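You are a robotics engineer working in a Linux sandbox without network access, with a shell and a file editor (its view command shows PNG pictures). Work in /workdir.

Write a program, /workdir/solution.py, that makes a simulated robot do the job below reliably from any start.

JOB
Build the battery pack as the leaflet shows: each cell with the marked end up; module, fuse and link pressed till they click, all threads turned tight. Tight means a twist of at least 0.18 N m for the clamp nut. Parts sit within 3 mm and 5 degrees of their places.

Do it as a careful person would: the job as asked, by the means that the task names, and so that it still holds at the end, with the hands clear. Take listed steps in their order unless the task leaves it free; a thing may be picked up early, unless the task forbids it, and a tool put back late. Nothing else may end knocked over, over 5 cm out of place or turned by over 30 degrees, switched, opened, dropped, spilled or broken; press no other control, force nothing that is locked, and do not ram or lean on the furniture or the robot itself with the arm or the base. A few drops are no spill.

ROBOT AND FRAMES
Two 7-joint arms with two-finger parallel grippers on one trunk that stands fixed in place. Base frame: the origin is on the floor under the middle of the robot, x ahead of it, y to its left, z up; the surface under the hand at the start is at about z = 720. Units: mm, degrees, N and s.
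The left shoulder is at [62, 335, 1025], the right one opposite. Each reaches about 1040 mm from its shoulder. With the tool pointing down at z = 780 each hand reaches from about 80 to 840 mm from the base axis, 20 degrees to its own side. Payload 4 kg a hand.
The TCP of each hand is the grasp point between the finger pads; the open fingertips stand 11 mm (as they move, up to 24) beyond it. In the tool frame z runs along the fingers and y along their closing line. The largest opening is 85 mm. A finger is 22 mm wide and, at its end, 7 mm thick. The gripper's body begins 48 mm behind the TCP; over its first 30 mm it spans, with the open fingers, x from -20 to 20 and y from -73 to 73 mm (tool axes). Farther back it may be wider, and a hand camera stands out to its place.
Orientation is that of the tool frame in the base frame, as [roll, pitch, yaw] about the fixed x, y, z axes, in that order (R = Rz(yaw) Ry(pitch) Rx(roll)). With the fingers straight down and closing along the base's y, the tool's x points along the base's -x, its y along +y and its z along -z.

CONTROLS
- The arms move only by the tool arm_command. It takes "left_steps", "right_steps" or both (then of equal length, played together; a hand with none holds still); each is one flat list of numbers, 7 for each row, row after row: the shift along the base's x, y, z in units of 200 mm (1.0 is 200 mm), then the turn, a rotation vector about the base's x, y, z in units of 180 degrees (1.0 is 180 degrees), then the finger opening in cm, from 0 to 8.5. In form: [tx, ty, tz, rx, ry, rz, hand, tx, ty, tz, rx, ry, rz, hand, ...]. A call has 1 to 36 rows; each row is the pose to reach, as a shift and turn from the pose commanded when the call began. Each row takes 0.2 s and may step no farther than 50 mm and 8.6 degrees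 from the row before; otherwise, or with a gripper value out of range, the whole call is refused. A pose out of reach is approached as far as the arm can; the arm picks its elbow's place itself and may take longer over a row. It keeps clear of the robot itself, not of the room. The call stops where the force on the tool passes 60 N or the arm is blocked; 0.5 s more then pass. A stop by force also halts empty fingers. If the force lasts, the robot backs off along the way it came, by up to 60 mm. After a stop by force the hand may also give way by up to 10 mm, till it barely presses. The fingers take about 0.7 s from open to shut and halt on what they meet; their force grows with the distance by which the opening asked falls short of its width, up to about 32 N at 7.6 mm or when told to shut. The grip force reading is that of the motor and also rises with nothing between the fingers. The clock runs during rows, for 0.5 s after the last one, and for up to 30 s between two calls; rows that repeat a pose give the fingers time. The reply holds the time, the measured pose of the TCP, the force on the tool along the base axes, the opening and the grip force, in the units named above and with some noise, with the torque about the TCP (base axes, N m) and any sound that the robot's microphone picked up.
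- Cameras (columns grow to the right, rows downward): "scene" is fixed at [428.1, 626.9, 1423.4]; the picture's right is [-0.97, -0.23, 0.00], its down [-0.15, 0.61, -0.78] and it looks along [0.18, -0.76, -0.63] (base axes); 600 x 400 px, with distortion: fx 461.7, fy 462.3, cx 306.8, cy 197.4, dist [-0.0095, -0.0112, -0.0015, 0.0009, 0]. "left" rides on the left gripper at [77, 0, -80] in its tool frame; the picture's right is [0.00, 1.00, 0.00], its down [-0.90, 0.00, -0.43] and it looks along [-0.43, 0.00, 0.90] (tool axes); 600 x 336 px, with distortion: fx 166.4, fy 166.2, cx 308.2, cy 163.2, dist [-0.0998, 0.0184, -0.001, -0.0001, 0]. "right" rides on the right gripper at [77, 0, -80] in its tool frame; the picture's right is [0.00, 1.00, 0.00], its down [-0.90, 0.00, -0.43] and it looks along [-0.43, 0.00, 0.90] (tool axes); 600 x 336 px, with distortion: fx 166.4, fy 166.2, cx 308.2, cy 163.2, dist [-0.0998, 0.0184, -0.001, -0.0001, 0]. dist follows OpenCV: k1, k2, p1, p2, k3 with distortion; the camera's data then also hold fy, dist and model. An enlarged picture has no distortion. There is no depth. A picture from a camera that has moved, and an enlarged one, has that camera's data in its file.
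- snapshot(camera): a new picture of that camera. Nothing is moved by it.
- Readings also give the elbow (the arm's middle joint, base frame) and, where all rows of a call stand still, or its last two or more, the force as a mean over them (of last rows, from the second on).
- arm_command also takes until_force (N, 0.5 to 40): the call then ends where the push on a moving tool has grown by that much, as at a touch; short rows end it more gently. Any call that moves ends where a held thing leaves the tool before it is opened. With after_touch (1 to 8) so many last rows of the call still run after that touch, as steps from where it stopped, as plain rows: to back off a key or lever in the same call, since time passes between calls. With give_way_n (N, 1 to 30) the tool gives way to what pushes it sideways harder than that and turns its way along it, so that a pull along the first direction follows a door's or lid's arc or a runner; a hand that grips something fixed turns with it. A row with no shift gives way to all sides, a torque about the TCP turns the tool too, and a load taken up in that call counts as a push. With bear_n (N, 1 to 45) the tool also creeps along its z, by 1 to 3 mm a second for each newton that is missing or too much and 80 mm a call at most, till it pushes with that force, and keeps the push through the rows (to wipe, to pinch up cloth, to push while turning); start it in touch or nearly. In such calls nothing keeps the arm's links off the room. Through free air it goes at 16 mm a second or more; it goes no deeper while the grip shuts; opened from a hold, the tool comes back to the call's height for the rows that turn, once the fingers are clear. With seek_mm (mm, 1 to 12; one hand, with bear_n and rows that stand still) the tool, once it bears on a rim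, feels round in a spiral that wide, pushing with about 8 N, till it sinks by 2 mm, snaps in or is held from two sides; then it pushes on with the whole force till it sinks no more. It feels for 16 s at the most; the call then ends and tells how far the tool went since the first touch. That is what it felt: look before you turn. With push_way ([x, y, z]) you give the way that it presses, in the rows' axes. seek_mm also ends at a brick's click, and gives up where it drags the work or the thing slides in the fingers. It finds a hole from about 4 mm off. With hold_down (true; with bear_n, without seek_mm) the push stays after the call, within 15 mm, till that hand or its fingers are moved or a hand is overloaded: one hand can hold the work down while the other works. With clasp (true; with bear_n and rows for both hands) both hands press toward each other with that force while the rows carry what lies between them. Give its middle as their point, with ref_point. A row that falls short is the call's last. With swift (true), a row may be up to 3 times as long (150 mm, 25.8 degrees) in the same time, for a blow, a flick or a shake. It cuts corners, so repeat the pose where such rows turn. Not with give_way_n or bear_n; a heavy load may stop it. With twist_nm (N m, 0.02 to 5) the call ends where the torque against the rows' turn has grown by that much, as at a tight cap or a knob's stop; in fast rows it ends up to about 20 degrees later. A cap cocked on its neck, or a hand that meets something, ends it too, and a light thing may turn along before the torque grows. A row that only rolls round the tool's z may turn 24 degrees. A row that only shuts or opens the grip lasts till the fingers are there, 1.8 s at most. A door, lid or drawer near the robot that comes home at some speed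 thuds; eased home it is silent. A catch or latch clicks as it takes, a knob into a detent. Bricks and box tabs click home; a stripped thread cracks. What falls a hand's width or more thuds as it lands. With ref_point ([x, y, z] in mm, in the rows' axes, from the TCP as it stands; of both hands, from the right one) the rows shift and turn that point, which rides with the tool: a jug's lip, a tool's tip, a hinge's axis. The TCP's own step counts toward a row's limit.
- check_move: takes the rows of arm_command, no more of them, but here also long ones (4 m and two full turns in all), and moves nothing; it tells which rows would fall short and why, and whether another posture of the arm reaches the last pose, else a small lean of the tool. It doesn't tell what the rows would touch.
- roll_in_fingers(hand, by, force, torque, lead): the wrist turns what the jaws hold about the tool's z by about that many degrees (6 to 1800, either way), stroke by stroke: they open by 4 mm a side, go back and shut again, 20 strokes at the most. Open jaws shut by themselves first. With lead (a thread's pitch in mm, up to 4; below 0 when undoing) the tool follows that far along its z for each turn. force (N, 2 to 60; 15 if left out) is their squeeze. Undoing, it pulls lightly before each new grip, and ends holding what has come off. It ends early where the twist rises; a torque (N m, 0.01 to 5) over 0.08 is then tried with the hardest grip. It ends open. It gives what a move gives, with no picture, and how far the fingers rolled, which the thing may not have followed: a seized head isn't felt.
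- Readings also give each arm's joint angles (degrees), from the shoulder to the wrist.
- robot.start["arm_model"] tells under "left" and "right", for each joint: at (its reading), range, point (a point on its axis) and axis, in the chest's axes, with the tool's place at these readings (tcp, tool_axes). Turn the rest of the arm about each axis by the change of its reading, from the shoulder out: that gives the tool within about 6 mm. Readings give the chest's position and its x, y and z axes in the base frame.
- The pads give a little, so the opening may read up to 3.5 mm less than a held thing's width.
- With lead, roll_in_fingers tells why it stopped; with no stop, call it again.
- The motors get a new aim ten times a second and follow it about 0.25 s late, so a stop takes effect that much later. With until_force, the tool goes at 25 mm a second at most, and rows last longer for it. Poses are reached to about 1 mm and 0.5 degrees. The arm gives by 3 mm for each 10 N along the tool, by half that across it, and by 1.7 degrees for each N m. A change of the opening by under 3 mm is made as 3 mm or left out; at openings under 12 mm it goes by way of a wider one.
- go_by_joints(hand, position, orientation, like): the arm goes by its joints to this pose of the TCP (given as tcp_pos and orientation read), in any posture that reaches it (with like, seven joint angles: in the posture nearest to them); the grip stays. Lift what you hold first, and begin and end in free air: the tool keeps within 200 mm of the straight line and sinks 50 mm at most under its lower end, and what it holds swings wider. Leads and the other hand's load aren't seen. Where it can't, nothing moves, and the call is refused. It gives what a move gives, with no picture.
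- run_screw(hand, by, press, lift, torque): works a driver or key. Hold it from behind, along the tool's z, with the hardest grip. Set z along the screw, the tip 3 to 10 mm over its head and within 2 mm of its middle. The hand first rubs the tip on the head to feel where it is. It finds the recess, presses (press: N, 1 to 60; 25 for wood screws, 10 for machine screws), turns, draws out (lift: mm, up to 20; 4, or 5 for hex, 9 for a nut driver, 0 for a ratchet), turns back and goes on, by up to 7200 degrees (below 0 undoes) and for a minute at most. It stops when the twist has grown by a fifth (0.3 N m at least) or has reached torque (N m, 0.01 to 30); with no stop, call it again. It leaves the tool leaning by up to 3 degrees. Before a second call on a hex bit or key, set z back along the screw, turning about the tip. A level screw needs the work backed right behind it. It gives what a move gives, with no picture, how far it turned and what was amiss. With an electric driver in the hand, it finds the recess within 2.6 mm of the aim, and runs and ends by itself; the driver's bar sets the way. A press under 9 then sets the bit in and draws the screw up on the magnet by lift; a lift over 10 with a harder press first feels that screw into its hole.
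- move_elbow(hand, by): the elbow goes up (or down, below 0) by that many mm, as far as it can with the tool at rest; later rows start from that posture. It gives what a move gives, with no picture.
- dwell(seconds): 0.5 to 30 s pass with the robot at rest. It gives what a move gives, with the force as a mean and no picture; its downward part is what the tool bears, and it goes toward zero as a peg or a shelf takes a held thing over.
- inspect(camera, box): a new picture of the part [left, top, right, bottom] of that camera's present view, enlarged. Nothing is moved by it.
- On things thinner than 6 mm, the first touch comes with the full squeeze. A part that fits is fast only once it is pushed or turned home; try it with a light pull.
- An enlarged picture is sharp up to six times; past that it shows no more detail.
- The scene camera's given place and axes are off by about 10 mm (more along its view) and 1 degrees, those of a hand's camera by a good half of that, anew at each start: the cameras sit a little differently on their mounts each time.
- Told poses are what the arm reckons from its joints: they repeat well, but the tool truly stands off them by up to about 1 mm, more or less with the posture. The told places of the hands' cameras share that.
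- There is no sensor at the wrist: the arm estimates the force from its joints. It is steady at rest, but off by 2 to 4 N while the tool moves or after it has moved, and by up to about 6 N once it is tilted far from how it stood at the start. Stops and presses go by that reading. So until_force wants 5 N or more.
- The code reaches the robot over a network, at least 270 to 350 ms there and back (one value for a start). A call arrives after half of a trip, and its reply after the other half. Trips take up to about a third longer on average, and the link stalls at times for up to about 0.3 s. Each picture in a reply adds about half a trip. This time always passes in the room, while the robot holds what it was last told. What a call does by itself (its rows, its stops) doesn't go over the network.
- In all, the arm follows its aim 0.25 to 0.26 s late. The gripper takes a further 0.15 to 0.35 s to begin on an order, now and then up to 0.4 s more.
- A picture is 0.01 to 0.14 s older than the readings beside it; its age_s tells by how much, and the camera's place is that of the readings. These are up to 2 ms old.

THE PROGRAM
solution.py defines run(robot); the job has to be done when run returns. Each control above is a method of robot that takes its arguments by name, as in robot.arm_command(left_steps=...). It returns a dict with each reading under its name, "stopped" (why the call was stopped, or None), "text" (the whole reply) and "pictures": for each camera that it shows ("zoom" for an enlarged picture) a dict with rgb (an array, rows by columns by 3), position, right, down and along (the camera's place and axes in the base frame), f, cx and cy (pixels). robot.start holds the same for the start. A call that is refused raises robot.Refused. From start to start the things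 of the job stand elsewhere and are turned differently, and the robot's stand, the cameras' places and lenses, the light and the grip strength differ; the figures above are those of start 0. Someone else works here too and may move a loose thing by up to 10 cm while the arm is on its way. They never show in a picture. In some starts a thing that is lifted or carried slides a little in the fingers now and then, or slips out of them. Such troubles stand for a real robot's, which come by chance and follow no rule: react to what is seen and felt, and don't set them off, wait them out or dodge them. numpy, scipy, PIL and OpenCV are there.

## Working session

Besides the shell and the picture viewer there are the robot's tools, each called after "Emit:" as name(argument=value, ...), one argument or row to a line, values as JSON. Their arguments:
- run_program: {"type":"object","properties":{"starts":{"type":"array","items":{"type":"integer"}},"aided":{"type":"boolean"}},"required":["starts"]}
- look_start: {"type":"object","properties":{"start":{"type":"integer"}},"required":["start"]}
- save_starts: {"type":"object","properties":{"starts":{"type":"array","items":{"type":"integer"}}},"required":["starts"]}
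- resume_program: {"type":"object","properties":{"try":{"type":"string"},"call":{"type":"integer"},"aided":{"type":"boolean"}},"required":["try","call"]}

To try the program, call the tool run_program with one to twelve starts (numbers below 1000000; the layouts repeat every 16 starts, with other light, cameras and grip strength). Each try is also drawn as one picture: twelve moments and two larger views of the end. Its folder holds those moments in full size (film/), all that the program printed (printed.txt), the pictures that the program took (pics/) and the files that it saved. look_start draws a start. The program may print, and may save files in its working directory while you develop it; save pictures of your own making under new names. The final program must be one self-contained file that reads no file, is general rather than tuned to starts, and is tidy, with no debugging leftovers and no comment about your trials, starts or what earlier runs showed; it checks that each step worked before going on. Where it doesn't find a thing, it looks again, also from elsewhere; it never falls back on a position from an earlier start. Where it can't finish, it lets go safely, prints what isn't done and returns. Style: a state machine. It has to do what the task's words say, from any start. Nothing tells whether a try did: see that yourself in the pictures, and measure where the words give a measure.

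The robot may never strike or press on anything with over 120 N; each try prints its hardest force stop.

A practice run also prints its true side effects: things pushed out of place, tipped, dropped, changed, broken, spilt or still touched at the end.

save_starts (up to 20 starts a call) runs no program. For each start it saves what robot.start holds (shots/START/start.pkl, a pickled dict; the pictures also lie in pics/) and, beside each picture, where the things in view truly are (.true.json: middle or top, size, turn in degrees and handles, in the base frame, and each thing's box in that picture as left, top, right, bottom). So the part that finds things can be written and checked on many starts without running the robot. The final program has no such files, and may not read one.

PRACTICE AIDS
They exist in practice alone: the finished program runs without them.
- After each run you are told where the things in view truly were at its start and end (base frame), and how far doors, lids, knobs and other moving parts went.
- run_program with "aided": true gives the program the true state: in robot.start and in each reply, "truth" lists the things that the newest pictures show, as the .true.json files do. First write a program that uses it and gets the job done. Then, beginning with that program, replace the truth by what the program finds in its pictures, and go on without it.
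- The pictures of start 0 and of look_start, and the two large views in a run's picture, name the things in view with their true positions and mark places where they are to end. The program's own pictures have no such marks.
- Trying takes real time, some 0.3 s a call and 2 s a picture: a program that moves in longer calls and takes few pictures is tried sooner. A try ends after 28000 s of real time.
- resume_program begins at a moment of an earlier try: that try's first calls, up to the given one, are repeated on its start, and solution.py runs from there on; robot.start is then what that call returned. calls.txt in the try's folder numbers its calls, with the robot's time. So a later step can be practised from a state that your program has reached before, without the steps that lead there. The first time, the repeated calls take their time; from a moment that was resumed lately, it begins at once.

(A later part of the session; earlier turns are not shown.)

```bash
cd /workdir; cat src/a_base.py src/b_parts.py; cat tools/opt.sh; cat tools/devrun.py
```

```text
"""Builds the battery pack with two arms, guided by their hand cameras.

Lengths are in mm, angles in degrees, forces in N. A pose is a 4 x 4 matrix. The cradle's frame
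lies in the middle of its label: x points from the sockets to the cells, y along the row, z up.
"""
import itertools
import re
from dataclasses import dataclass, field
from functools import cached_property

import cv2
import numpy as np
from numpy.linalg import inv, norm
from scipy.optimize import least_squares
from scipy.spatial import cKDTree
from scipy.spatial.transform import Rotation

TABLE = 720.0
UP = np.array([0.0, 0.0, 1.0])
NO_LOAD = np.zeros((0, 3))


class Setback(Exception):
    """A step did not work; the state machine looks round and tries again."""


# ---------------------------------------------------------------- geometry

def frame(x=0.0, y=0.0, z=0.0, roll=0.0, pitch=0.0, yaw=0.0):
    pose = np.eye(4)
    pose[:3, :3] = Rotation.from_euler("xyz", [roll, pitch, yaw], degrees=True).as_matrix()
    pose[:3, 3] = x, y, z
    return pose


def pointing(point, yaw=0.0, lean=0.0):
    """Tool pose with the fingers down; a positive lean lowers the camera's side."""
    return frame(*point, pitch=180 - lean, yaw=yaw)


def apply(pose, points):
    return np.asarray(points, float) @ pose[:3, :3].T + pose[:3, 3]


def shifted(pose, shift):
    pose = pose.copy()
    pose[:3, 3] += shift
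    return pose


def stepped(pose, step):
    """The pose shifted by step[:3] and turned about its own origin by the rotation vector step[3:]."""
    pose = shifted(pose, step[:3])
    pose[:3, :3] = cv2.Rodrigues(np.radians(np.asarray(step[3:], float)))[0] @ pose[:3, :3]
    return pose


def step_between(start, end):
    turn = Rotation.from_matrix(end[:3, :3] @ start[:3, :3].T).as_rotvec(degrees=True)
    return np.r_[end[:3, 3] - start[:3, 3], turn]


def unit(vectors):
    return vectors / np.maximum(norm(vectors, axis=-1, keepdims=True), 1e-9)


def dot(a, b):
    return np.sum(a * b, axis=-1)


def angle(a, b):
    return np.degrees(np.arccos(np.clip(dot(unit(a), unit(b)), -1, 1)))


def angle_about(axis, a, b):
    return np.degrees(np.arctan2(dot(axis, np.cross(a, b)), dot(a, b)))


def heading(pose):
    return np.degrees(np.arctan2(pose[1, 0], pose[0, 0]))


def spaced(low, high, gap):
    return np.linspace(low, high, int(np.ceil((high - low) / gap)) + 1)


def grid(*axes):
    return np.stack(np.meshgrid(*axes, indexing="ij"), -1).reshape(-1, len(axes)).astype(float)


def sample(items, most):
    return items[np.random.default_rng(0).permutation(len(items))[:most]]


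def excess(value, start, span):
    """A penalty that begins at start and is 1 a span further on."""
    return np.maximum((value - start) / span, 0) ** 2


# ---------------------------------------------------------------- the gripper's shape

def tip_length(opening):
    """How far the fingertips stand beyond the TCP."""
    return np.interp(opening, [0, 20, 40, 60, 85], [24.3, 24.3, 22.8, 19.0, 11.0])


def gripper_boxes(opening, stroke=0.0):
    """Low and high corners of boxes round the gripper as it shuts by the stroke; the pads come first."""
    tip, inner = tip_length(opening - stroke), opening / 2
    finger = [[(-11, inner - stroke / 2, tip - 38), (11, inner + 7.5, tip)],
              [(-7, inner, tip - 38), (7, inner + 12.5, tip - 6.5)],
              [(-14.5, inner, tip - 50), (14.5, inner + 32, tip - 38)],
              [(-20, max(inner - 8, 0), -50), (20, inner + 20, tip - 44)],
              [(-8, inner, -88), (8, max(63, inner + 34), tip - 50)]]
    both = [box for (x0, y0, z0), (x1, y1, z1) in finger
            for box in ([(x0, y0, z0), (x1, y1, z1)], [(x0, -y1, z0), (x1, -y0, z1)])]
    body = [[(-20, -42, -100), (20, 42, -48)], [(-38, -38, -140), (38, 38, -100)],
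            [(-46, -46, -310), (46, 46, -140)], [(-55, -25, -118), (-20, 25, -82)],
            [(20, -21, -118), (98, 21, -83)], [(35, -47, -165), (80, 47, -140)]]
    return np.array(both + body, float)


def gripper_points(opening, margin=0.0):
    """Points that fill the gripper and a margin round it."""
    boxes = gripper_boxes(opening) + [[-margin] * 3, [margin] * 3]
    return np.vstack([grid(*[spaced(low, high, 8) for low, high in box.T]) for box in boxes])


def bounds(points):
    """The box round the points as a list of one box, or of none."""
    return np.array([[points.min(axis=0), points.max(axis=0)]]) if len(points) else np.zeros((0, 2, 3))


def box_corners(boxes):
    picks = np.array(list(itertools.product((0, 1), repeat=3)))
    return boxes[:, picks, np.arange(3)].reshape(-1, 3)


def box_distance(boxes, points):
    """The smallest distance between any box and any point; negative inside."""
    if not len(points):
        return np.inf
    beyond = np.maximum(boxes[:, None, 0] - points, points - boxes[:, None, 1])
    return (norm(np.maximum(beyond, 0), axis=2) + np.minimum(beyond.max(axis=2), 0)).min()


def crosses(boxes, eye, points):
    """Which lines of sight from the eye to the points pass through a box."""
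    rays = np.where(np.abs(points - eye) < 1e-6, 1e-6, points - eye)
    cuts = (boxes[:, None] - eye) / rays[None, :, None]
    enter, leave = cuts.min(axis=2).max(axis=2), cuts.max(axis=2).min(axis=2)
    return ((enter < leave) & (enter < 1) & (leave > 0)).any(axis=0)


# ---------------------------------------------------------------- the parts' shapes

# Hue range, saturation range and value range of each colour once the mat has its known tint.
COLOURS = {
    "red": ((-20, 11), (0.42, 1), (0.1, 2)), "orange": ((11, 33), (0.6, 1), (0.2, 2)),
    "yellow": ((40, 66), (0.6, 1), (0.07, 2)), "wood": ((22, 50), (0.25, 0.6), (0.25, 2)),
    "green": ((95, 175), (0.28, 1), (0.1, 2)), "blue": ((216, 243), (0.4, 1), (0.16, 2)),
    "purple": ((246, 295), (0.3, 1), (0.12, 2)), "mat": ((190, 228), (0.2, 0.5), (0.33, 2)),
    "pale": ((-60, 300), (0, 0.2), (0.36, 2)), "dark": ((-60, 300), (0, 1), (0, 0.3)),
}
COLOUR_CODE = {name: code for code, name in enumerate(COLOURS, 1)}
VIVID = [COLOUR_CODE[name] for name in ("red", "orange", "yellow", "green", "blue", "purple")]
MAT_TINT = np.array([110.0, 140.0, 165.0])


class Solid:
    """An upright convex prism of one colour."""

    def __init__(self, outline, bottom, top, colour):
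        self.outline, self.bottom, self.top, self.colour = np.array(outline, float), bottom, top, colour
        self.corners = np.array([(*point, z) for z in (bottom, top) for point in self.outline])
        self.sides = np.roll(self.outline, -1, axis=0) - self.outline
        flanks = unit(np.c_[self.sides[:, 1], -self.sides[:, 0]])
        self.normals = np.vstack([np.c_[flanks, np.zeros(len(flanks))], UP, -UP])
        self.offsets = np.r_[dot(flanks, self.outline), top, -bottom]

    def depth(self, points):
        """How deep the points lie in the solid; negative outside."""
        return (self.offsets - points @ self.normals.T).min(axis=1)

    def entry(self, eye, rays):
        """After how many of its lengths each ray from the eye enters the solid; infinite if it misses."""
        slope = rays @ self.normals.T
        cuts = (self.offsets - self.normals @ eye) / np.where(np.abs(slope) < 1e-9, 1e-9, slope)
        enter, leave = np.where(slope < 0, cuts, 0).max(axis=1), np.where(slope < 0, np.inf, cuts).min(axis=1)
        return np.where(enter < leave, enter, np.inf)

    def skin(self, gap, inset=0.0):
        """Points on the surface with their normals, at least inset from the rims."""
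        lengths = np.r_[0, np.cumsum(norm(self.sides, axis=1))]
        along = spaced(0, lengths[-1], gap)[:-1] + inset if inset or len(self.sides) > 4 else np.concatenate(
            [spaced(low, high, gap)[:-1] for low, high in zip(lengths, lengths[1:])])
        side = np.minimum(np.searchsorted(lengths, along, "right") - 1, len(self.sides) - 1)
        rim = self.outline[side] + unit(self.sides[side]) * (along - lengths[side])[:, None]
        heights = spaced(self.bottom + inset, self.top - inset, gap) if self.top - self.bottom >= 2 * inset else []
        face = grid(*[spaced(low + inset, max(high - inset, low + inset), gap)
                      for low, high in zip(self.outline.min(axis=0), self.outline.max(axis=0))])
        face = face[(self.offsets[:-2] - face @ self.normals[:-2, :2].T).min(axis=1) > inset - 0.01]
        layers = [(rim, z, self.normals[side]) for z in heights]
        layers += [(face, self.top, [UP] * len(face)), (face, self.bottom, [-UP] * len(face))]
        return (np.vstack([np.c_[flat, np.full(len(flat), z)] for flat, z, _ in layers]),
                np.vstack([np.reshape(normals, (-1, 3)) for _, _, normals in layers]))


def block(length, width, bottom, top, colour, x=0.0, y=0.0):
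    corners = np.array([(-1, -1), (1, -1), (1, 1), (-1, 1)]) * (length / 2, width / 2)
    return Solid(corners + (x, y), bottom, top, colour)


def rod(diameter, bottom, top, colour, x=0.0, y=0.0):
    turns = np.radians(np.arange(0, 360, 15))
    return Solid(np.c_[np.cos(turns), np.sin(turns)] * diameter / 2 + (x, y), bottom, top, colour)


@dataclass(eq=False)
class Kind:
    """What a part looks like. Its frame has z up when it is built in; the first solid is its body."""
    name: str
    solids: list
    period: float = 180.0                       # it is the same after this turn about z; 0 if it is round
    holes: list = field(default_factory=list)   # upright holes, as solids
    gap: float = 4.0                            # spacing of the points whose colours are compared
    buried: float = -np.inf                     # below this level it may be hidden in a hole
    rests: list = field(default_factory=list)   # how it is found lying: pitch, and height over the table
    falls: list = field(default_factory=list)   # the same for the other ways it may lie after a fall
    lookalikes: list = field(default_factory=lambda: [np.eye(4)])   # turns that leave its outline the same
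    pins: bool = False                          # whether the solids after its body are pins

    @property
    def colour(self):
        return self.solids[0].colour

    @cached_property
    def corners(self):
        return np.vstack([solid.corners for solid in self.solids])

    @cached_property
    def points(self):
        """Points all over the part, for keeping the gripper clear of it."""
        return np.vstack([solid.skin(4.0)[0] for solid in self.solids])

    @cached_property
    def spots(self):
        """Points of known colour on the outside, their normals and their colour codes."""
        found = []
        for solid in (solid for solid in self.solids if solid.colour):
            points, normals = solid.skin(min(self.gap, np.ptp(solid.corners, axis=0).max() / 5), 1.5)
            covered = [other.depth(points + normals * 0.3) > 0 for other in self.solids if other is not solid]
            covered += [hole.depth(points) > -1.5 for hole in self.holes]
            keep = ~np.any(covered + [np.zeros(len(points), bool)], axis=0)
            found.append(np.c_[points, normals, np.full(len(points), COLOUR_CODE[solid.colour])][keep])
        found = np.vstack(found)
        return found[:, :3], found[:, 3:6], found[:, 6].astype(int)

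    @cached_property
    def halo(self):
        """Points a little way off the body, where its colour must not show when seen across their normals."""
        points, normals = self.solids[0].skin(2 * self.gap)
        points = points + 6 * normals
        keep = np.all([solid.depth(points) < -3 for solid in self.solids if solid.colour], axis=0)
        if self.size[2] < 2:
            return points[keep & (normals[:, 2] == 0)], normals[keep & (normals[:, 2] == 0)] * 0.55
        return points[keep], normals[keep]

    @cached_property
    def spins(self):
        return np.array([frame(yaw=yaw) for yaw in np.arange(0, 360, self.period or 15)])

    @cached_property
    def size(self):
        return np.ptp(self.solids[0].corners, axis=0)

    @property
    def long(self):
        return bool(self.size[1] > 100)

    def colours_along(self, eye, rays):
        """The code of the colour that each ray from the eye meets first; 0 for none."""
        entries = [np.full(len(rays), 1e9)] + [solid.entry(eye, rays) for solid in self.solids]
        return np.array([0] + [COLOUR_CODE.get(solid.colour, 0) for solid in self.solids])[np.argmin(entries, axis=0)]

    def turns(self, pitch):
        """The ways in which it can lie with this pitch, as far as they look different."""
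        if not self.period and pitch % 180 == 0:
            return [frame(pitch=pitch)]
        step = 4 if self.long else 15
        return [frame(pitch=pitch, yaw=yaw) for yaw in range(0, 360 if self.period != 180 else 180, step)]


SLOT_Y = (np.arange(8) - 3.5) * 24.0
POSTS = (-108.0, 108.0)
ROW_X, POST_TOP, BLOCK_TOP, PLATE = 22.0, 79.0, 24.0, 12.0

CRADLE = Kind("cradle", period=360, gap=7, solids=[
    *[block(12, 21, -0.1, 0.1, "red", 0, y) for y in SLOT_Y[1::2]],
    *[block(0.2, 21, 8, 20, "red", 8, y) for y in SLOT_Y[1::2]],
    block(14, 26, 0, 10.8, "yellow", -25, -75), block(14, 36, 0, 12.6, None, -25, -12),
    block(11, 36, 0, 7.7, None, -25, 60), block(90, 240, -PLATE, -0.1, "dark", 2),
    block(28, 196, 0, BLOCK_TOP, None, ROW_X + 0.1),
    *[rod(5.8, 0, POST_TOP, None, ROW_X, y) for y in POSTS]])
CELL = Kind(
    "cell", period=0, gap=5, buried=-12, rests=[(0, 32.5), (0, 38.5), (180, 32.5), (180, 38.5)], falls=[(90, 9.2)],
    solids=[rod(18.4, -23, 23, "green"), rod(18.4, 23, 30, "red"), rod(18.4, -30, -23, "dark"),
            rod(18.4, 30, 31.5, "green"), rod(18.4, -32.3, -30, "green"), rod(15.3, 31.5, 31.7, "red"),
            rod(6.4, 31.7, 32.5, None), rod(13.8, -32.5, -32.3, "pale")])
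CLAMP = Kind(
    "clamp", gap=9, rests=[(0, 12.5)],
    solids=[block(26.8, 231.6, -2.5, 0, "orange"), block(26, 194.5, -12.7, -2.5, "orange")],
    holes=[*[rod(11, -13, 0, None, 0, y) for y in SLOT_Y], *[rod(7.2, -3, 0, None, 0, y) for y in POSTS]])
STRIP = Kind(
    "contact strip", gap=7, rests=[(0, 4.5), (0, 14), (-24, 10.5), (24, 10.5), (-42, 10), (42, 10)],
    solids=[block(26.2, 231.8, -0.1, 0, "green"), block(26, 231.6, -1.6, -0.1, None), block(20, 15, 0, 12, "pale"),
            *[block(10, 34, 0, 0.1, None, 0, y) for y in (-72, -24, 24, 72)],
            *[rod(6, -4.5, -1.6, None, 0, y) for y in SLOT_Y]],
    holes=[rod(7.2, -1.6, 0, None, 0, y) for y in POSTS])
NUT = Kind(
    "nut", period=0, rests=[(0, 9.7)],
    solids=[rod(25.5, -4.8, 4.8, "purple"), rod(12, -9.8, -4.8, None)], holes=[rod(6.7, -10, 5, None)])
MODULE = Kind(
    "guard module", period=360, gap=3, rests=[(0, 8.3), (-35, 8.5), (35, 8.5)], lookalikes=[frame(), frame(yaw=180)],
    solids=[block(24, 46, -1.6, 0, "blue"), block(17, 24, 0, 9.1, None, 0, -6), block(17, 24, 9.1, 9.2, "pale", 0, -6),
            Solid([(-12, 23), (-12, 14), (-3, 23)], 0, 0.1, "pale"), block(5, 29.5, -8.4, -1.6, None)])
FUSE = Kind(
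    "fuse", rests=[(90, 4.5)], lookalikes=[frame(), frame(roll=180)], pins=True,
    solids=[block(8.6, 28.6, -9.4, 9.4, "red"), *[block(0.8, 8, -20.5, -9.4, None, 0, y) for y in (-8, 8)]])
LINK = Kind(
    "link", rests=[(90, 6)], lookalikes=[frame(roll=roll) for roll in (0, 90, 180, 270)], pins=True,
    solids=[block(11.2, 21.4, -10.5, 10.5, "yellow"), *[rod(3.6, -20.5, -10.5, None, 0, y) for y in (-5.5, 5.5)]])
#!/bin/bash
# usage: opt.sh [stop N] [resume RUN CALL]; also installs the dev solution.py
python3 - "$@" <<'P'
import sys,json,re
a=sys.argv[1:]; o={}
if 'stop' in a: o['stop']=int(a[a.index('stop')+1])
if 'as' in a: o['as']=a[a.index('as')+1]
if 'resume' in a: o['resume']=a[a.index('resume')+1]; o['call']=int(a[a.index('resume')+2])
s=open('/workdir/src/g_build.py').read(); o['states']=re.findall(r'    def (\w+)\(self\)',s[s.index('# -- states'):])
json.dump(o,open('/workdir/tools/opt.json','w'))
open('/workdir/solution.py','w').write("import sys\nsys.path.insert(0,'/workdir/tools')\nfrom devrun import run\n")
P
"""Dev harness: logs calls, views and fits; checkpoints the Builder at each state; resumes."""
import sys,os,pickle,types,time,re,json,traceback
sys.path.insert(0,'/workdir/tools')
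from dev import source
import numpy as np
np.set_printoptions(precision=2,suppress=True,linewidth=200)
def module(text=None):
    m=types.ModuleType('cur'); sys.modules['cur']=m; text=text or source(); exec(compile(text,'cur.py','exec'),m.__dict__); return m
def shared(m):
    d={('kind',k.name):k for k in m.GRIPS}
    d.update({('grip',k.name,i):g for k in m.GRIPS for i,g in enumerate(m.GRIPS[k])}); return d
def dump(m,obj,path,robot=None):
    ids={id(v):k for k,v in shared(m).items()}
    if robot is not None: ids[id(robot)]=('robot',)
    class P(pickle.Pickler):
        def persistent_id(s,o): return ids.get(id(o))
    with open(path,'wb') as f: P(f,4).dump(obj)
def load(m,path,robot=None):
    d=shared(m); d[('robot',)]=robot
    class U(pickle.Unpickler):
        def persistent_load(s,k): return d.get(tuple(k))
    return U(open(path,'rb')).load()
class Proxy:
    def __init__(s,r,log,n=0): s.r,s.log,s.n=r,log,n; s.start=r.start; s.Refused=r.Refused; s.truth=r.start.get('truth'); s.t=0
    def note(s,h,rep): return ''
    def __getattr__(s,name):
        def call(**k):
            s.n+=1
            try: rep=getattr(s.r,name)(**k)
            except s.r.Refused as e: s.log('  #%d %s REFUSED %s'%(s.n,name,e)); raise
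            s.t=rep.get('time_s',s.t)
            if rep.get('truth'): s.truth=rep['truth']
            if name in('inspect','check_move'):
                if 'fall short' in rep['text']: s.log('  #%d check: %s'%(s.n,rep['text'][:200].replace('\n',' ')))
                return rep
            h=k.get('hand') or ('left' if 'left_steps' in k else 'right')
            o={a:b for a,b in k.items() if not a.endswith('steps') and a not in('hand','like','orientation','push_way')}
            extra=[l for l in rep['text'].split('\n') if not re.match(r'(time_s|left_|right_|chest)',l) and l.strip() and 'joints allow' not in l]
            s.log('  #%d t%.0f %s %s%s p%s w%.1f F%s %s %s'%(s.n,s.t,h[0],'' if name=='arm_command' else name,o or '',np.array(rep[h+'_tcp_pos']),rep[h+'_width'],np.array(rep[h+'_force']).round().astype(int),s.note(h,rep),' | '.join(extra)[:400]))
            if name=='roll_in_fingers' or 'heard' in rep['text'] or 'leaves' in rep['text'] or 'left the' in rep['text']:
                s.n+=1; T=s.r.snapshot(camera='scene').get('truth') or []
                s.log('    tq',rep[h+'_wrist_torque'],[(t['name'].split()[-1],[int(c) for c in t['centre']],t['tilt'] if t['name']!='pack cradle' else t['yaw']) for t in T if (t['name']!='pack cell' and t['centre'][2]>738) or (t['name']=='pack cell' and t['tilt'] not in (0,180,1,179))])
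            rep.pop('pictures',None); return rep
        return call
def run(robot):
    text=source(); open('cur.py','w').write(text); m=module(text); F=open('log.txt','w')
    def log(*a): print(*a,file=F,flush=True)
    opt=json.load(open('/workdir/tools/opt.json')); os.makedirs('ck',exist_ok=True); os.makedirs('fits',exist_ok=True)
    px=Proxy(robot,log,opt.get('call',0))
    if opt.get('resume'):
        b,name=load(m,'/workdir/runs/%s/ck/%d.pkl'%(opt['resume'],opt['call']),px)
        name=opt.get('as',name)
        for old,new in zip(b.world.seats,m.leaflet()):
            if not(old.filled and old.kind is m.NUT): old.pose=new.pose
            old.entry,old.side,old.catch=new.entry,new.side,new.catch; old.__dict__.setdefault('fast',False)
        st=px.start; px.start=pickle.load(open('/workdir/shots/3/start.pkl','rb')); fresh=m.Builder(px); px.start=st
        for h_ in b.hands:
            if 'label_height' in h_.__dict__:
                h_.camera.rise=732-h_.__dict__.pop('label_height'); h_.aim[2,3]+=h_.camera.rise; h_.calibrated=True
        for o_,n_ in [(b,fresh),(b.world,fresh.world)]+list(zip(b.hands,fresh.hands)):
            for k_,v_ in n_.__dict__.items(): o_.__dict__.setdefault(k_,v_)
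        w_=b.world.bench; w_.wood=w_.wood[m.cKDTree(b.world.cradle.points[:,:2]).query(w_.wood[:,:2])[0]>4]
    else: b,name=m.Builder(px),'unfold'
    m.LOG,m.PX=log,px
    def note(h,rep):
        hand=b.hands[h=='right']; pose=m.shifted(m.frame(*rep[h+'_tcp_pos'],*rep[h+'_orientation']),m.UP*hand.camera.rise); mv=b.move
        f=sys._getframe(); out=''; st=None
        while f:
            if f.f_code.co_name=='follow' and 'part' in f.f_locals: out+='e%s'%np.array2string(m.step_between(f.f_locals['part'][-1],pose)[:3],precision=1)
            if f.f_code.co_name in('insert','press','press_home','release') and 'hand' in f.f_locals: st=f
            f=f.f_back
        if st and st.f_code.co_name=='press_home' and 'hold' in st.f_locals: out+=' over %.1f'%(pose[2,3]-st.f_locals['hold'].tool[2,3])
        elif st and mv.seat and hand is b.hand and b.held is not None:
            d=m.step_between(mv.within,m.inv(b.world.cradle.pose)@pose@b.held)
            if d[2]<40: out+=' S%s%.1fdeg'%(np.array2string(d[:3],precision=1),np.linalg.norm(d[3:5]))
        return out
    px.note=note
    def wrapfit(fn):
        f=getattr(m,fn)
        def g(kind,views,guess,play,*a,**k):
            r=f(kind,views,guess,play,*a,**k)
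            if len(views)<=3 and not(fn=='fit_outline' and sys._getframe(1).f_code.co_name=='fit_part'):
                g.n+=1; tag='%d_%s%d'%(px.n,fn[4],g.n); who=sys._getframe(1).f_code.co_name
                ax=a[0] if a and fn=='fit_outline' else np.eye(3); st=m.step_between(guess,r[0]); st=np.r_[st[:3]@ax,st[3:]@ax]
                c=m.apply(r[0],(kind.corners.min(0)+kind.corners.max(0))/2); tr=[t for t in px.truth or [] if t['name'].endswith(kind.name.split()[-1])]
                t=min(tr,key=lambda t:np.linalg.norm(t['centre']-c)) if tr else None
                log('  fit',tag,who,kind.name,'step',st,np.array(r[1:]),'err %s tilt %.1f/%s'%(c-t['centre'],m.angle(r[0][:3,2],m.UP),t['tilt']) if t else '')
                for v in views: v.__dict__.pop('colours',None) if False else None
                dump(m,dict(kind=kind,views=[{k_:x for k_,x in v.__dict__.items() if k_!='colours'} for v in views],guess=guess,play=play,a=a,k=k,r=r,truth=t,who=who),'fits/%s.pkl'%tag)
            return r
        g.n=0; setattr(m,fn,g)
    wrapfit('fit_outline'); wrapfit('fit_part')
    sl=m.sight_label
    def sight(view,near):
        r=sl(view,near); log('  label',None if r is None else (len(r[1]),m.step_between(near,r[0])[[0,1,2,5]]))
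        if r is None or len(r[1])<7: dump(m,dict(view={k_:x for k_,x in view.__dict__.items() if k_!='colours'},near=near),'fits/%d_label.pkl'%px.n)
        return r
    m.sight_label=sight
    def desc(h): return '%s%+d/%d:%.1f'%(h.hand.name[0],h.grip.lean,(m.swing_and_twist(h.tool)[1]+180)%360-180,h.cost)
    def hook(state):
        nm=state.__name__; mv=b.move
        log('%s #%d t%.0f'%(nm.upper(),px.n,px.t),*(['%s>%s'%(mv.part.kind.name,mv.seat.name if mv.seat else mv.place.pose[:2,3]),mv.part.pose[:3,3],desc(mv.pick),desc(mv.place)] if nm in('fetch','draw_cradle') else []))
        if nm in('choose','insert','hand_over','carry','peel','recover','tighten','press','press_home','screw_on') and not os.path.exists('ck/%d.pkl'%px.n): dump(m,(b,nm),'ck/%d.pkl'%px.n,px)
        if b.setbacks>opt.get('setbacks',6): return False
        if nm=='choose' and sum(s.filled for s in b.world.seats)>=opt.get('stop',99): return False
        return True
    def pr(*a):
        log('PRINT',*a); print(*a); e=sys.exc_info()[1]
        if isinstance(e,(ValueError,IndexError)): log(traceback.format_exc()); b.setbacks=99
        if e: log('  truth',[(t['name'].split()[-1],[int(c) for c in t['centre']],t['tilt']) for t in px.truth or []])
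    m.print=pr
    states=[n for n in vars(m.Builder) if n in m.STATES] if hasattr(m,'STATES') else opt['states']
    for n in states:
        def mk(f):
            def w(self):
                if sys._getframe(1).f_code.co_name=='run' and not hook(f): return None
                return f(self)
            w.__name__=f.__name__; return w
        setattr(m.Builder,n,mk(getattr(m.Builder,n)))
    if name!='unfold':
        uf=m.Builder.unfold
        def first(self): m.Builder.unfold=uf; return getattr(self,name)
        m.Builder.unfold=first
    try: b.run()
    except Exception: log(traceback.format_exc()); print(traceback.format_exc()[-600:])
    log('END t%.0f'%px.t,[s.name for s in b.world.seats if not s.filled])
```

```bash
cd /workdir; cat src/c_view.py src/c_vision.py
```

```text
# ---------------------------------------------------------------- pictures

HIDDEN = 255


def picture_pose(picture):
    pose = np.eye(4)
    axes = np.array([picture["right"], picture["down"], picture["along"]]).T
    pose[:3, :3], pose[:3, 3] = Rotation.from_matrix(axes).as_matrix(), picture["position"]
    return pose


class Camera:
    """A hand camera: where it is said to sit, the measured correction to that, and its colour cast."""

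    def __init__(self, picture, tool):
        self.f, self.centre = picture["f"], np.array([picture["cx"], picture["cy"]])
        self.distortion = picture["dist"][:2]
        self.size = np.array(picture["rgb"].shape[1::-1], float)
        self.told = inv(tool) @ picture_pose(picture)
        self.correction = np.eye(4)
        self.gain = np.ones(3)
        self.rise = 0.0         # how much higher its arm truly stands than it reckons

    @property
    def on_tool(self):
        return self.told @ self.correction

    def box_round(self, tool, points):
        local = apply(inv(tool @ self.on_tool), points)
        flat = np.clip(local[:, :2] / np.maximum(local[:, 2:], 1), -2, 2)
        radius = np.minimum(dot(flat, flat), 4)[:, None]
        pixels = self.centre + self.f * flat * (1 + self.distortion[0] * radius + self.distortion[1] * radius ** 2)
        low, high = np.clip(pixels.min(axis=0), 0, self.size), np.clip(pixels.max(axis=0), 0, self.size)
        half = np.clip((high - low) / 2 + 2, self.size / 12, self.size / 2)
        middle = np.clip((low + high) / 2, half, self.size - half)
        return np.clip(np.r_[middle - half, middle + half], 0, np.r_[self.size, self.size])


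class View:
    """An undistorted picture, with the pose and the opening of the hand that took it."""

    def __init__(self, picture, camera, opening):
        self.rgb, self.f, self.centre = picture["rgb"], picture["f"], np.array([picture["cx"], picture["cy"]])
        self.camera, self.told, self.opening = camera, picture_pose(picture), opening

    @property
    def tool(self):
        return shifted(self.told @ inv(self.camera.told), UP * self.camera.rise)

    @property
    def pose(self):
        return shifted(self.told @ self.camera.correction, UP * self.camera.rise)

    def project(self, points):
        pose = self.pose
        local = (points - pose[:3, 3]) @ pose[:3, :3]
        return self.centre + self.f * local[..., :2] / np.maximum(local[..., 2:], 1e-3)

    def shows(self, points, margin=0.0):
        """Which points lie in the picture, or no more than margin outside it."""
        half = np.array(self.rgb.shape[1::-1]) / 2
        depth = (points - self.pose[:3, 3]) @ self.pose[:3, 2]
        outside = (np.abs(self.project(points) - half) - half).max(axis=1)
        return (depth > 30) & (outside * depth < margin * self.f)

    @cached_property
    def colours(self):
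        """The colour code of each pixel; 0 for none of the known ones, HIDDEN behind the fingers."""
        tinted = cv2.GaussianBlur(self.rgb.astype(np.float32), (0, 0), 0.7) * np.float32(self.camera.gain / 255)
        hsv = cv2.cvtColor(tinted, cv2.COLOR_RGB2HSV)
        hsv[..., 0] = (hsv[..., 0] + 60) % 360 - 60
        codes = np.zeros(hsv.shape[:2], np.uint8)
        for name, ranges in reversed(COLOURS.items()):
            codes[cv2.inRange(hsv, *np.transpose(ranges)) > 0] = COLOUR_CODE[name]
        for box in gripper_boxes(self.opening)[:6] + [[-1.0] * 3, [1.0] * 3]:
            pixels = self.project(apply(self.tool, box_corners(box[None])))
            cv2.fillConvexPoly(codes, cv2.convexHull(pixels.round().astype(np.int32)), HIDDEN)
        return np.pad(codes[1:-1, 1:-1], 1, constant_values=HIDDEN)

    def refresh(self):
        """To be called when the camera's calibration has changed."""
        self.__dict__.pop("colours", None)

    def colour_at(self, pixels):
        height, width = self.colours.shape
        return self.colours[np.clip(pixels[..., 1] + 0.5, 0, height - 1).astype(int),
                            np.clip(pixels[..., 0] + 0.5, 0, width - 1).astype(int)]

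    def rgb_at(self, pixels):
        return cv2.remap(self.rgb, pixels.astype(np.float32), None, cv2.INTER_LINEAR).astype(np.float32)

    def ray_to_height(self, pixels, height):
        rays = np.c_[(pixels - self.centre) / self.f, np.ones(len(pixels))] @ self.pose[:3, :3].T
        return self.pose[:3, 3] + rays * (height - self.pose[2, 3]) / rays[:, 2:]


def balance_colours(camera, views):
    """Sets the camera's gains so that the mat, the commonest bluish thing on the bench, has its tint."""
    bench = grid(spaced(500, 760, 6), spaced(-350, 300, 6), [TABLE])
    seen = np.vstack([view.rgb_at(view.project(bench)[None])[0] for view in views])
    seen = seen[seen.sum(axis=1) > 120]
    blueness = (seen[:, 2] - seen[:, 0]) / seen.sum(axis=1)
    camera.gain = MAT_TINT / np.median(seen[blueness > np.median(blueness)], axis=0)


# ---------------------------------------------------------------- finding things in pictures

def likeness(kind, views, turn, places, most=400):
    """How well the part, so turned, fits the views at each of these places: about 1 at best."""
    points, normals, codes = kind.spots
    points, normals, halo, halo_normals = (apply(turn, each) for each in (points, normals, *kind.halo))
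    chosen = sample(np.flatnonzero((points[:, 2] > kind.buried) & (normals[:, 2] > -0.9)), most)
    points, normals, codes = points[chosen], normals[chosen], codes[chosen]
    halo, halo_normals = sample(halo, most // 2), sample(halo_normals, most // 2)
    groups = 1.0 * (codes[:, None] == np.unique(codes))
    credit, seen = np.zeros((2, len(places), groups.shape[1]))
    spill, around = np.zeros((2, len(places)))
    for view in views:
        shown = view.shows(places, margin=np.ptp(points, axis=0).max() / 2)
        toward = unit(view.pose[:3, 3] - places[shown])
        colours = view.colour_at(view.project(places[shown, None] + points))
        weights = np.maximum(toward @ normals.T - 0.15, 0) * (colours != HIDDEN)
        credit[shown] += (weights * ((colours == codes) - 0.5 * (colours == COLOUR_CODE["mat"]))) @ groups
        seen[shown] += weights @ groups
        colours = view.colour_at(view.project(places[shown, None] + halo))
        weights = (np.abs(toward @ halo_normals.T) < 0.5) & (colours != HIDDEN)
        spill[shown] += (weights & (colours == COLOUR_CODE[kind.colour])).sum(axis=1)
        around[shown] += weights.sum(axis=1)
    shares = np.sqrt(seen)
    return dot(shares, credit / (seen + 0.5)) / (shares.sum(axis=1) + 0.1) - 0.8 * spill / (around + 1)


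def likeness_at(kind, views, pose):
    return likeness(kind, views, shifted(pose, -pose[:3, 3]), pose[None, :3, 3])[0]


def coloured_places(colour, views, places, margin):
    """Those places near which the colour shows in a fair share of the views."""
    votes, voters = np.zeros((2, len(places)))
    offsets = grid([-margin, 0, margin], [-margin, 0, margin], [0])
    for view in views:
        shown = np.flatnonzero(view.shows(places))
        colours = view.colour_at(view.project(places[shown, None] + offsets))
        votes[shown] += (colours == COLOUR_CODE[colour]).any(axis=1)
        voters[shown] += (colours != HIDDEN).all(axis=1)
    return places[votes > 0.45 * voters]


def search(kind, views, area, rests, most=1):
    """The likeliest poses, well apart, with their likeness. A rest is a height with the turns to try there."""
    found = []
    for height, turns in rests:
        places = coloured_places(kind.colour, views, np.c_[area, np.full(len(area), height)], 0.42 * kind.size[0])
        rough = sample(places, 20000 // len(turns))
        if len(places):
            scores = np.array([likeness(kind, views, turn, rough, 50) for turn in turns])
            leads = np.argsort(-scores, axis=None)[:15 + 6 * most]
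            for which in np.unique(leads // len(rough)):
                near = cKDTree(rough[leads[leads // len(rough) == which] % len(rough)]).query(places)[0] < 14
                found += [(score, shifted(turns[which], place))
                          for score, place in zip(likeness(kind, views, turns[which], places[near]), places[near])]
    best = []
    for score, pose in sorted(found, key=lambda entry: -entry[0]):
        if len(best) < most and all(norm(pose[:2, 3] - other[:2, 3]) > 17 for _, other in best):
            best.append((score, pose))
    return best


def outline_points(kind, solid, pose, view):
    """Points where a vivid colour ends on the outline of one solid of a part.

    Returns the points, the directions out of that colour in the picture, and the colour's codes.
    """
    pixels = view.project(apply(pose, solid.corners))
    starts = cv2.convexHull(pixels.astype(np.float32), returnPoints=False).ravel()
    ends = np.roll(starts, -1)
    sides = pixels[ends] - pixels[starts]
    lengths = np.r_[0, np.cumsum(norm(solid.corners[ends] - solid.corners[starts], axis=1))]
    along = spaced(0.4, lengths[-1] - 0.4, max(lengths[-1] / 160, 1.2))
    side = np.searchsorted(lengths, along) - 1
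    share = ((along - lengths[side]) / np.diff(lengths)[side])[:, None]
    points = solid.corners[starts[side]] * (1 - share) + solid.corners[ends[side]] * share
    outward = unit(sides[side, ::-1] * [1, -1])
    outward *= np.sign(dot(outward, pixels[starts[side]] - pixels.mean(axis=0)))[:, None]
    camera = inv(pose) @ view.pose
    eye, aside = camera[:3, 3], 0.4 * outward @ camera[:3, :2].T
    inner, outer = kind.colours_along(eye, np.vstack([points - aside, points + aside]) - eye).reshape(2, -1)
    keep = (inner == COLOUR_CODE[solid.colour]) & (outer != inner)
    if COLOUR_CODE[solid.colour] not in VIVID:
        inner, outward, keep = outer, -outward, keep & np.isin(outer, VIVID)
    return apply(pose, points[keep]), outward[keep], inner[keep]


def outlines(kind, views, pose):
    """Each view that has any of the part's outline, with the points, directions and colours of that."""
    found = []
    for view in views:
        pieces = [outline_points(kind, solid, pose, view) for solid in kind.solids if solid.colour]
        found.append((view, *map(np.concatenate, zip(*pieces))))
    return [outline for outline in found if len(outline[1])]


def find_edges(view, points, outward, codes, reach):
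    """Where its colour ends, within reach of each outline point.

    Returns the points that could be seen, the normals of the planes from the camera through their
    edges, and which of them had an edge.
    """
    scale = view.f / norm(points.mean(axis=0) - view.pose[:3, 3])
    band = int(np.clip(round(scale), 2, 5))
    offsets = np.arange(-int(reach * scale) - 2 * band, int(reach * scale) + 2 * band + 1)
    centres = view.project(points)
    colours = view.colour_at(centres[:, None] + offsets[:, None] * outward[:, None])
    sums = [np.cumsum(mask, axis=1) for mask in (colours == codes[:, None], colours == HIDDEN)]
    inner, middle, outer = sums[0][:, :-2 * band], sums[0][:, band:-band], sums[0][:, 2 * band:]
    fall = (2 * middle - inner - outer) / band * (sums[1][:, 2 * band:] == sums[1][:, :-2 * band])
    cuts = offsets[band:-band] + 0.5
    best = np.argmax(fall - 0.3 * np.abs(cuts) / cuts[-1], axis=1)
    edges = centres + cuts[best, None] * outward
    profile = view.rgb_at(edges[:, None] + np.linspace(-2.5, 2.5, 11)[:, None] * outward[:, None])
    contrast = profile[:, :1] - profile[:, -1:]
    inside = np.clip(dot(profile - profile[:, -1:], contrast) / (dot(contrast, contrast) + 1), 0, 1)
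    edges += (inside.sum(axis=1) / 2 - 2.75)[:, None] * outward
    planes = unit(np.c_[outward, -dot(outward, edges - view.centre) / view.f] @ view.pose[:3, :3].T)
    found = fall.max(axis=1) > 0.7
    seen = found | (view.colour_at(centres) != HIDDEN)
    return points[seen], planes[seen], found[seen]


def snap_outline(kind, views, guess, spread):
    """Of many poses spread round the guess, the one with most of its outline near an edge of its colour."""
    pose, best = guess, np.zeros(6)
    for narrowing, band in ((1.0, 1.3), (0.35, 0.9), (0.12, 0.6)):
        tries = np.vstack([best, best + narrowing * np.random.default_rng(0).normal(size=(1200, 6))])
        steps, found = (tries - best) @ spread, outlines(kind, views, pose)
        every = 1 + sum(len(outline[1]) for outline in found) // 300
        hits = [np.zeros((len(steps), 1))]
        for view, *outline in found:
            points, outward, codes = (each[::every] for each in outline)
            pixels = view.project(points + steps[:, None, :3] + np.cross(np.radians(steps[:, None, 3:]), points - pose[:3, 3]))
            across = outward * max(band * view.f / norm(pose[:3, 3] - view.pose[:3, 3]), 1.5)
            inner, outer = view.colour_at(pixels - across), view.colour_at(pixels + across)
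            hits.append((inner == codes) & (outer != codes) & (outer != HIDDEN))
        winner = np.argmax(np.hstack(hits).mean(axis=1) - 0.012 * dot(tries, tries))
        pose, best = stepped(pose, steps[winner]), tries[winner]
    return pose


def fit_outline(kind, views, guess, play, axes=np.eye(3), reach=2.0):
    """Moves the part till its outlines lie on the edges in the views.

    play tells how far the guess may be off, along and about the given axes. Returns the pose and the
    share of the visible outline that lies on an edge.
    """
    spread = np.kron(np.eye(2), axes.T) * np.array(play, float)[:, None]
    pose, prior, share = snap_outline(kind, views, guess, spread), inv(spread).T, 0.0
    for reach in np.maximum(reach * np.array([1, 1, 0.6, 0.35, 0.2]), 1.2):
        rows = [np.zeros((0, 8))]
        for view, *outline in outlines(kind, views, pose):
            points, planes, found = find_edges(view, *outline, reach)
            levers = np.radians(np.cross(points - pose[:3, 3], planes))
            rows.append(np.c_[planes, levers, dot(planes, view.pose[:3, 3] - points), found])
        rows = np.vstack(rows)
        slopes, gaps = rows[rows[:, 7] > 0, :6], rows[rows[:, 7] > 0, 6]
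        if len(gaps) < 8:
            return pose, 0.0
        step, moved = np.zeros(6), step_between(guess, pose)
        for width in reach * np.array([0.8, 0.4, 0.25]):
            weights = np.sqrt(160 * len(views) / max(len(gaps), 60) / (1 + ((gaps - slopes @ step) / width) ** 2))
            step = np.linalg.lstsq(np.vstack([slopes * weights[:, None], prior]),
                                   np.r_[gaps * weights, -prior @ moved], rcond=None)[0]
        pose, share = stepped(pose, step), np.sum(np.abs(gaps - slopes @ step) < 0.8) / len(rows)
    return pose, share


def stands_at(kind, views, pose):
    """Whether the views show the part at this pose, not leaning."""
    lean = 0.1 if kind.long else 2
    found, share = fit_outline(kind, views, pose, [1.5, 1.5, 1, lean, lean, 1.5])
    step = step_between(pose, found)
    return share > (0.62 if len(views) == 1 else 0.45) and norm(step[:2]) < 4.5 and norm(step[3:5]) < 7


def pin_contrast(kind, views, pose):
    """How clearly a part's pins stand out from what lies beside them: 0 to 1."""
    contrasts = [np.zeros(1)]
    for view, pin in itertools.product(views, kind.solids[1:] if kind.pins else []):
        aside = np.ptp(pin.outline[:, 1]) / 2 + 1.8
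        points = grid([0], pin.outline[:, 1].mean() + [-aside, 0, aside], spaced(pin.bottom + 2.5, pin.top - 2, 1))
        eye = apply(inv(pose), view.pose[:3, 3])
        hidden = kind.solids[0].entry(eye, points - eye) < 1
        pixels = view.project(apply(pose, points))
        seen = ~(hidden | (view.colour_at(pixels) == HIDDEN)).reshape(3, -1).any(axis=0)
        left, middle, right = view.rgb_at(pixels.reshape(3, -1, 2))
        contrasts.append(np.sqrt(np.maximum(dot(middle - left, middle - right), 0))[seen])
    return min(np.concatenate(contrasts).mean() / 60, 1)


def fit_part(kind, views, guess, play, reach=2.0):
    """Fits a lying part and finds which way round it lies. Returns its pose, likeness and share of outline."""
    pose, share = fit_outline(kind, views, guess, play, reach=reach)
    if len(kind.lookalikes) > 1:
        pose = max((pose @ turn for turn in kind.lookalikes),
                   key=lambda pose: likeness_at(kind, views, pose) + pin_contrast(kind, views, pose))
    return pose, likeness_at(kind, views, pose), share


# ---------------------------------------------------------------- the cradle's label

LABEL_HEIGHT = TABLE + PLATE
LABEL_CORNERS = grid([-14, 14], [-104, 104], [0, 22])
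MARKS = [(slot % 2 == 1, pose) for slot, y in enumerate(SLOT_Y)
         for pose in (frame(0, y, 0), frame(8.1, y, 13.8, pitch=-90))]
MARK_CORNERS = np.vstack([apply(pose, grid([-6, 6], [-12, 12], [0])) for _, pose in MARKS])
ROW_BOX = np.array([[(8.5, -116, 0), (36, 116, 70)]])
FINGERTIPS = np.array([(11, 46.7, 8.6), (11, -46.7, 8.6)])
ROUND_FINGERTIPS = grid([11], [-68, 68], [-28, 28])
FINE = 0.25     # spacing of the samples in which marks are looked for


def readable_marks(camera, tool, boxes):
    """How much of the label shows past the boxes from this tool pose in the cradle's frame: 0 to 8."""
    eye = tool @ camera.on_tool
    local = apply(inv(eye), MARK_CORNERS)
    clear = (np.all(np.abs(local[:, :2]) < (1.2, 0.85) * local[:, 2:], axis=1)
             & ~crosses(boxes, camera.on_tool[:3, 3], apply(inv(tool), MARK_CORNERS))
             & ~crosses(ROW_BOX, eye[:3, 3], MARK_CORNERS))
    facing = [angle(eye[:3, 3] - pose[:3, 3], pose[:3, 2]) < 60 for _, pose in MARKS]
    return (clear.reshape(-1, 4).all(axis=1) & facing).reshape(-1, 2).any(axis=1).sum()


def summit(profile):
    """Where a profile peaks, in samples from its middle; NaN if it does so at one of its ends."""
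    at = np.argmax(profile)
    if not 0 < at < len(profile) - 1:
        return np.nan
    low, top, high = profile[at - 1:at + 2]
    return at - (len(profile) - 1) / 2 + (low - high) / (2 * (low - 2 * top + high) - 1e-9)


def flat_patch(length, width):
    """Points that cover a rectangle, as rows and columns."""
    x, y = np.meshgrid(spaced(-length / 2, length / 2, FINE), spaced(-width / 2, width / 2, FINE), indexing="ij")
    return np.stack([x, y, 0 * x], -1)


def read_marks(view, cradle):
    """The middles of the label's plus and minus marks: in the cradle's frame and in the picture."""
    patch, mark_patch = flat_patch(27, 36), flat_patch(14, 23)
    u, v = np.abs(mark_patch[..., 0]), np.abs(mark_patch[..., 1])
    minus = (v < 4) & (u < 1) | (v > 10.7) | (u > 6.2)
    found = []
    for plus, mark in MARKS:
        pose = cradle @ mark
        sight, covered = view.pose[:3, 3] - pose[:3, 3], view.colour_at(view.project(apply(pose, mark_patch[::8, ::8])))
        if angle(sight, pose[:3, 2]) > 68 or np.any(covered == HIDDEN):
            continue
        shape = (minus | plus & (v < 1) & (u < 4.3)).astype(np.float32)
        shape = cv2.GaussianBlur(shape, (0, 0), 0.8 * norm(sight) / view.f / FINE)
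        match = cv2.matchTemplate(view.rgb_at(view.project(apply(pose, patch))).min(axis=2), shape, cv2.TM_CCOEFF_NORMED)
        shift = FINE * np.array([summit(match.max(axis=1)), summit(match.max(axis=0)), 0])
        if match.max() > 0.6 and np.isfinite(shift).all():
            found.append(np.r_[mark[:3, 3], view.project(apply(pose, shift))])
    return np.reshape(found, (-1, 5))


def read_fingertips(views):
    """The tips of the light stripes on the open pads: in the tool frame and in the first of the views."""
    def colours(tip, patch):
        return np.array([view.rgb_at(view.project(apply(view.tool @ frame(*tip, pitch=-90), patch))) for view in views])

    stripe, asides, changes = (np.abs(flat_patch(1, 9)[:1, :, 1]) < 3.1).astype(np.float32), [], []
    for tip in FINGERTIPS:
        flanks = np.minimum(colours(tip, flat_patch(12, 21) - (17, 0, 0)).min(axis=3).mean(axis=(0, 1)), 110)
        asides.append(FINE * summit(cv2.matchTemplate(flanks[None], stripe, cv2.TM_CCOEFF_NORMED)[0]))
        ends = colours(tip, flat_patch(17, 3) + (0, np.nan_to_num(asides[-1]), 0)).mean(axis=2)
        changes.append(norm(ends[:, 3:] - ends[:, :-3], axis=2).max(axis=0))
    first = np.argmax(np.max(changes, axis=0) > 0.4 * np.max(changes))
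    near = np.abs(np.arange(len(changes[0])) - first - 2) < 7
    steps = np.array([(0, aside, FINE * summit(change * near)) for aside, change in zip(asides, changes)])
    if not np.isfinite(steps).all():
        raise Setback("the fingertips could not be made out")
    return np.c_[FINGERTIPS, views[0].project(apply(views[0].tool, FINGERTIPS + steps))]


def sight_label(view, near):
    """Looks for the label round this pose. Returns the cradle's rough pose and the marks, or None."""
    area = near[:2, 3] + grid(spaced(-21, 21, 3), spaced(-21, 21, 3))
    turns = [frame(yaw=heading(near) + turn) for turn in spaced(-6, 6, 2)]
    found = [pose for score, pose in search(CRADLE, [view], area, [(near[2, 3], turns)]) if score > 0.35]
    found += [snap_outline(CRADLE, [view], pose, np.diag([3, 4, 0, 0, 0, 1.5])) for pose in found]
    marks, pose = max(((read_marks(view, pose), pose) for pose in [near] + found), key=lambda pair: len(pair[0]))
    if len(marks) < 3:
        return None
    pose = fit_label(view, marks, pose, rise=10)
    marks = read_marks(view, pose)
    return (pose, marks) if len(marks) >= 4 and np.ptp(marks[:, 1]) > 70 else None


def unmistakable(sighting):
    """Whether so much of the label was read that it cannot have been taken for itself two slots further on."""
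    return bool(sighting) and np.ptp(sighting[1][:, 1]) > 130


def misses(view, pose, marks):
    """How far the marks of a thing at this pose lie from where they were read, in units of their accuracy."""
    points = apply(pose, marks[:, :3])
    scale = norm(view.pose[:3, 3] - points, axis=1)[:, None] / view.f
    return ((view.project(points) - marks[:, 3:]) * scale).ravel() / 0.08


def fit_label(view, marks, guess, rise=0.7):
    """The cradle's pose from the marks in one view; rise tells how far the guess may be off in height."""
    def residuals(x):
        return np.r_[misses(view, frame(*x[:3], yaw=x[3]), marks), (x[2] - guess[2, 3]) / rise]

    x = least_squares(residuals, np.r_[guess[:3, 3], heading(guess)], loss="soft_l1").x
    return frame(*x[:3], yaw=x[3])


def fit_camera(camera, sightings, guess, tip_views=()):
    """Corrects the camera's place by views of the label, in each of which the arm is a little off, and of the
    fingertips. Returns the cradle's pose."""
    tips = read_fingertips(tip_views) if tip_views else None
    spread = np.repeat([8, 0.5] + [0.6, 0.1] * len(sightings), 3)

    def residuals(x):
        pose, steps = frame(*x[:3], yaw=x[3]), x[4:].reshape(-1, 6)
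        camera.correction = stepped(np.eye(4), steps[0])
        seen = [misses(view, stepped(pose, step), marks) for (view, marks), step in zip(sightings, steps[1:])]
        seen += [misses(view, view.tool, tips) for view in tip_views[:1]]
        return np.r_[np.concatenate(seen), (x[2] - LABEL_HEIGHT) / 0.7, x[4:] / spread]

    start = np.r_[guess[:2, 3], LABEL_HEIGHT, heading(guess), step_between(np.eye(4), camera.correction)]
    x = least_squares(residuals, np.r_[start, np.zeros(6 * len(sightings))], loss="soft_l1").x
    left = np.abs(residuals(x))
    if np.median(left) > 2 or left[-len(spread):].max() > 6:
        raise Setback("the views of the label do not agree")
    return frame(*x[:3], yaw=x[3])
```

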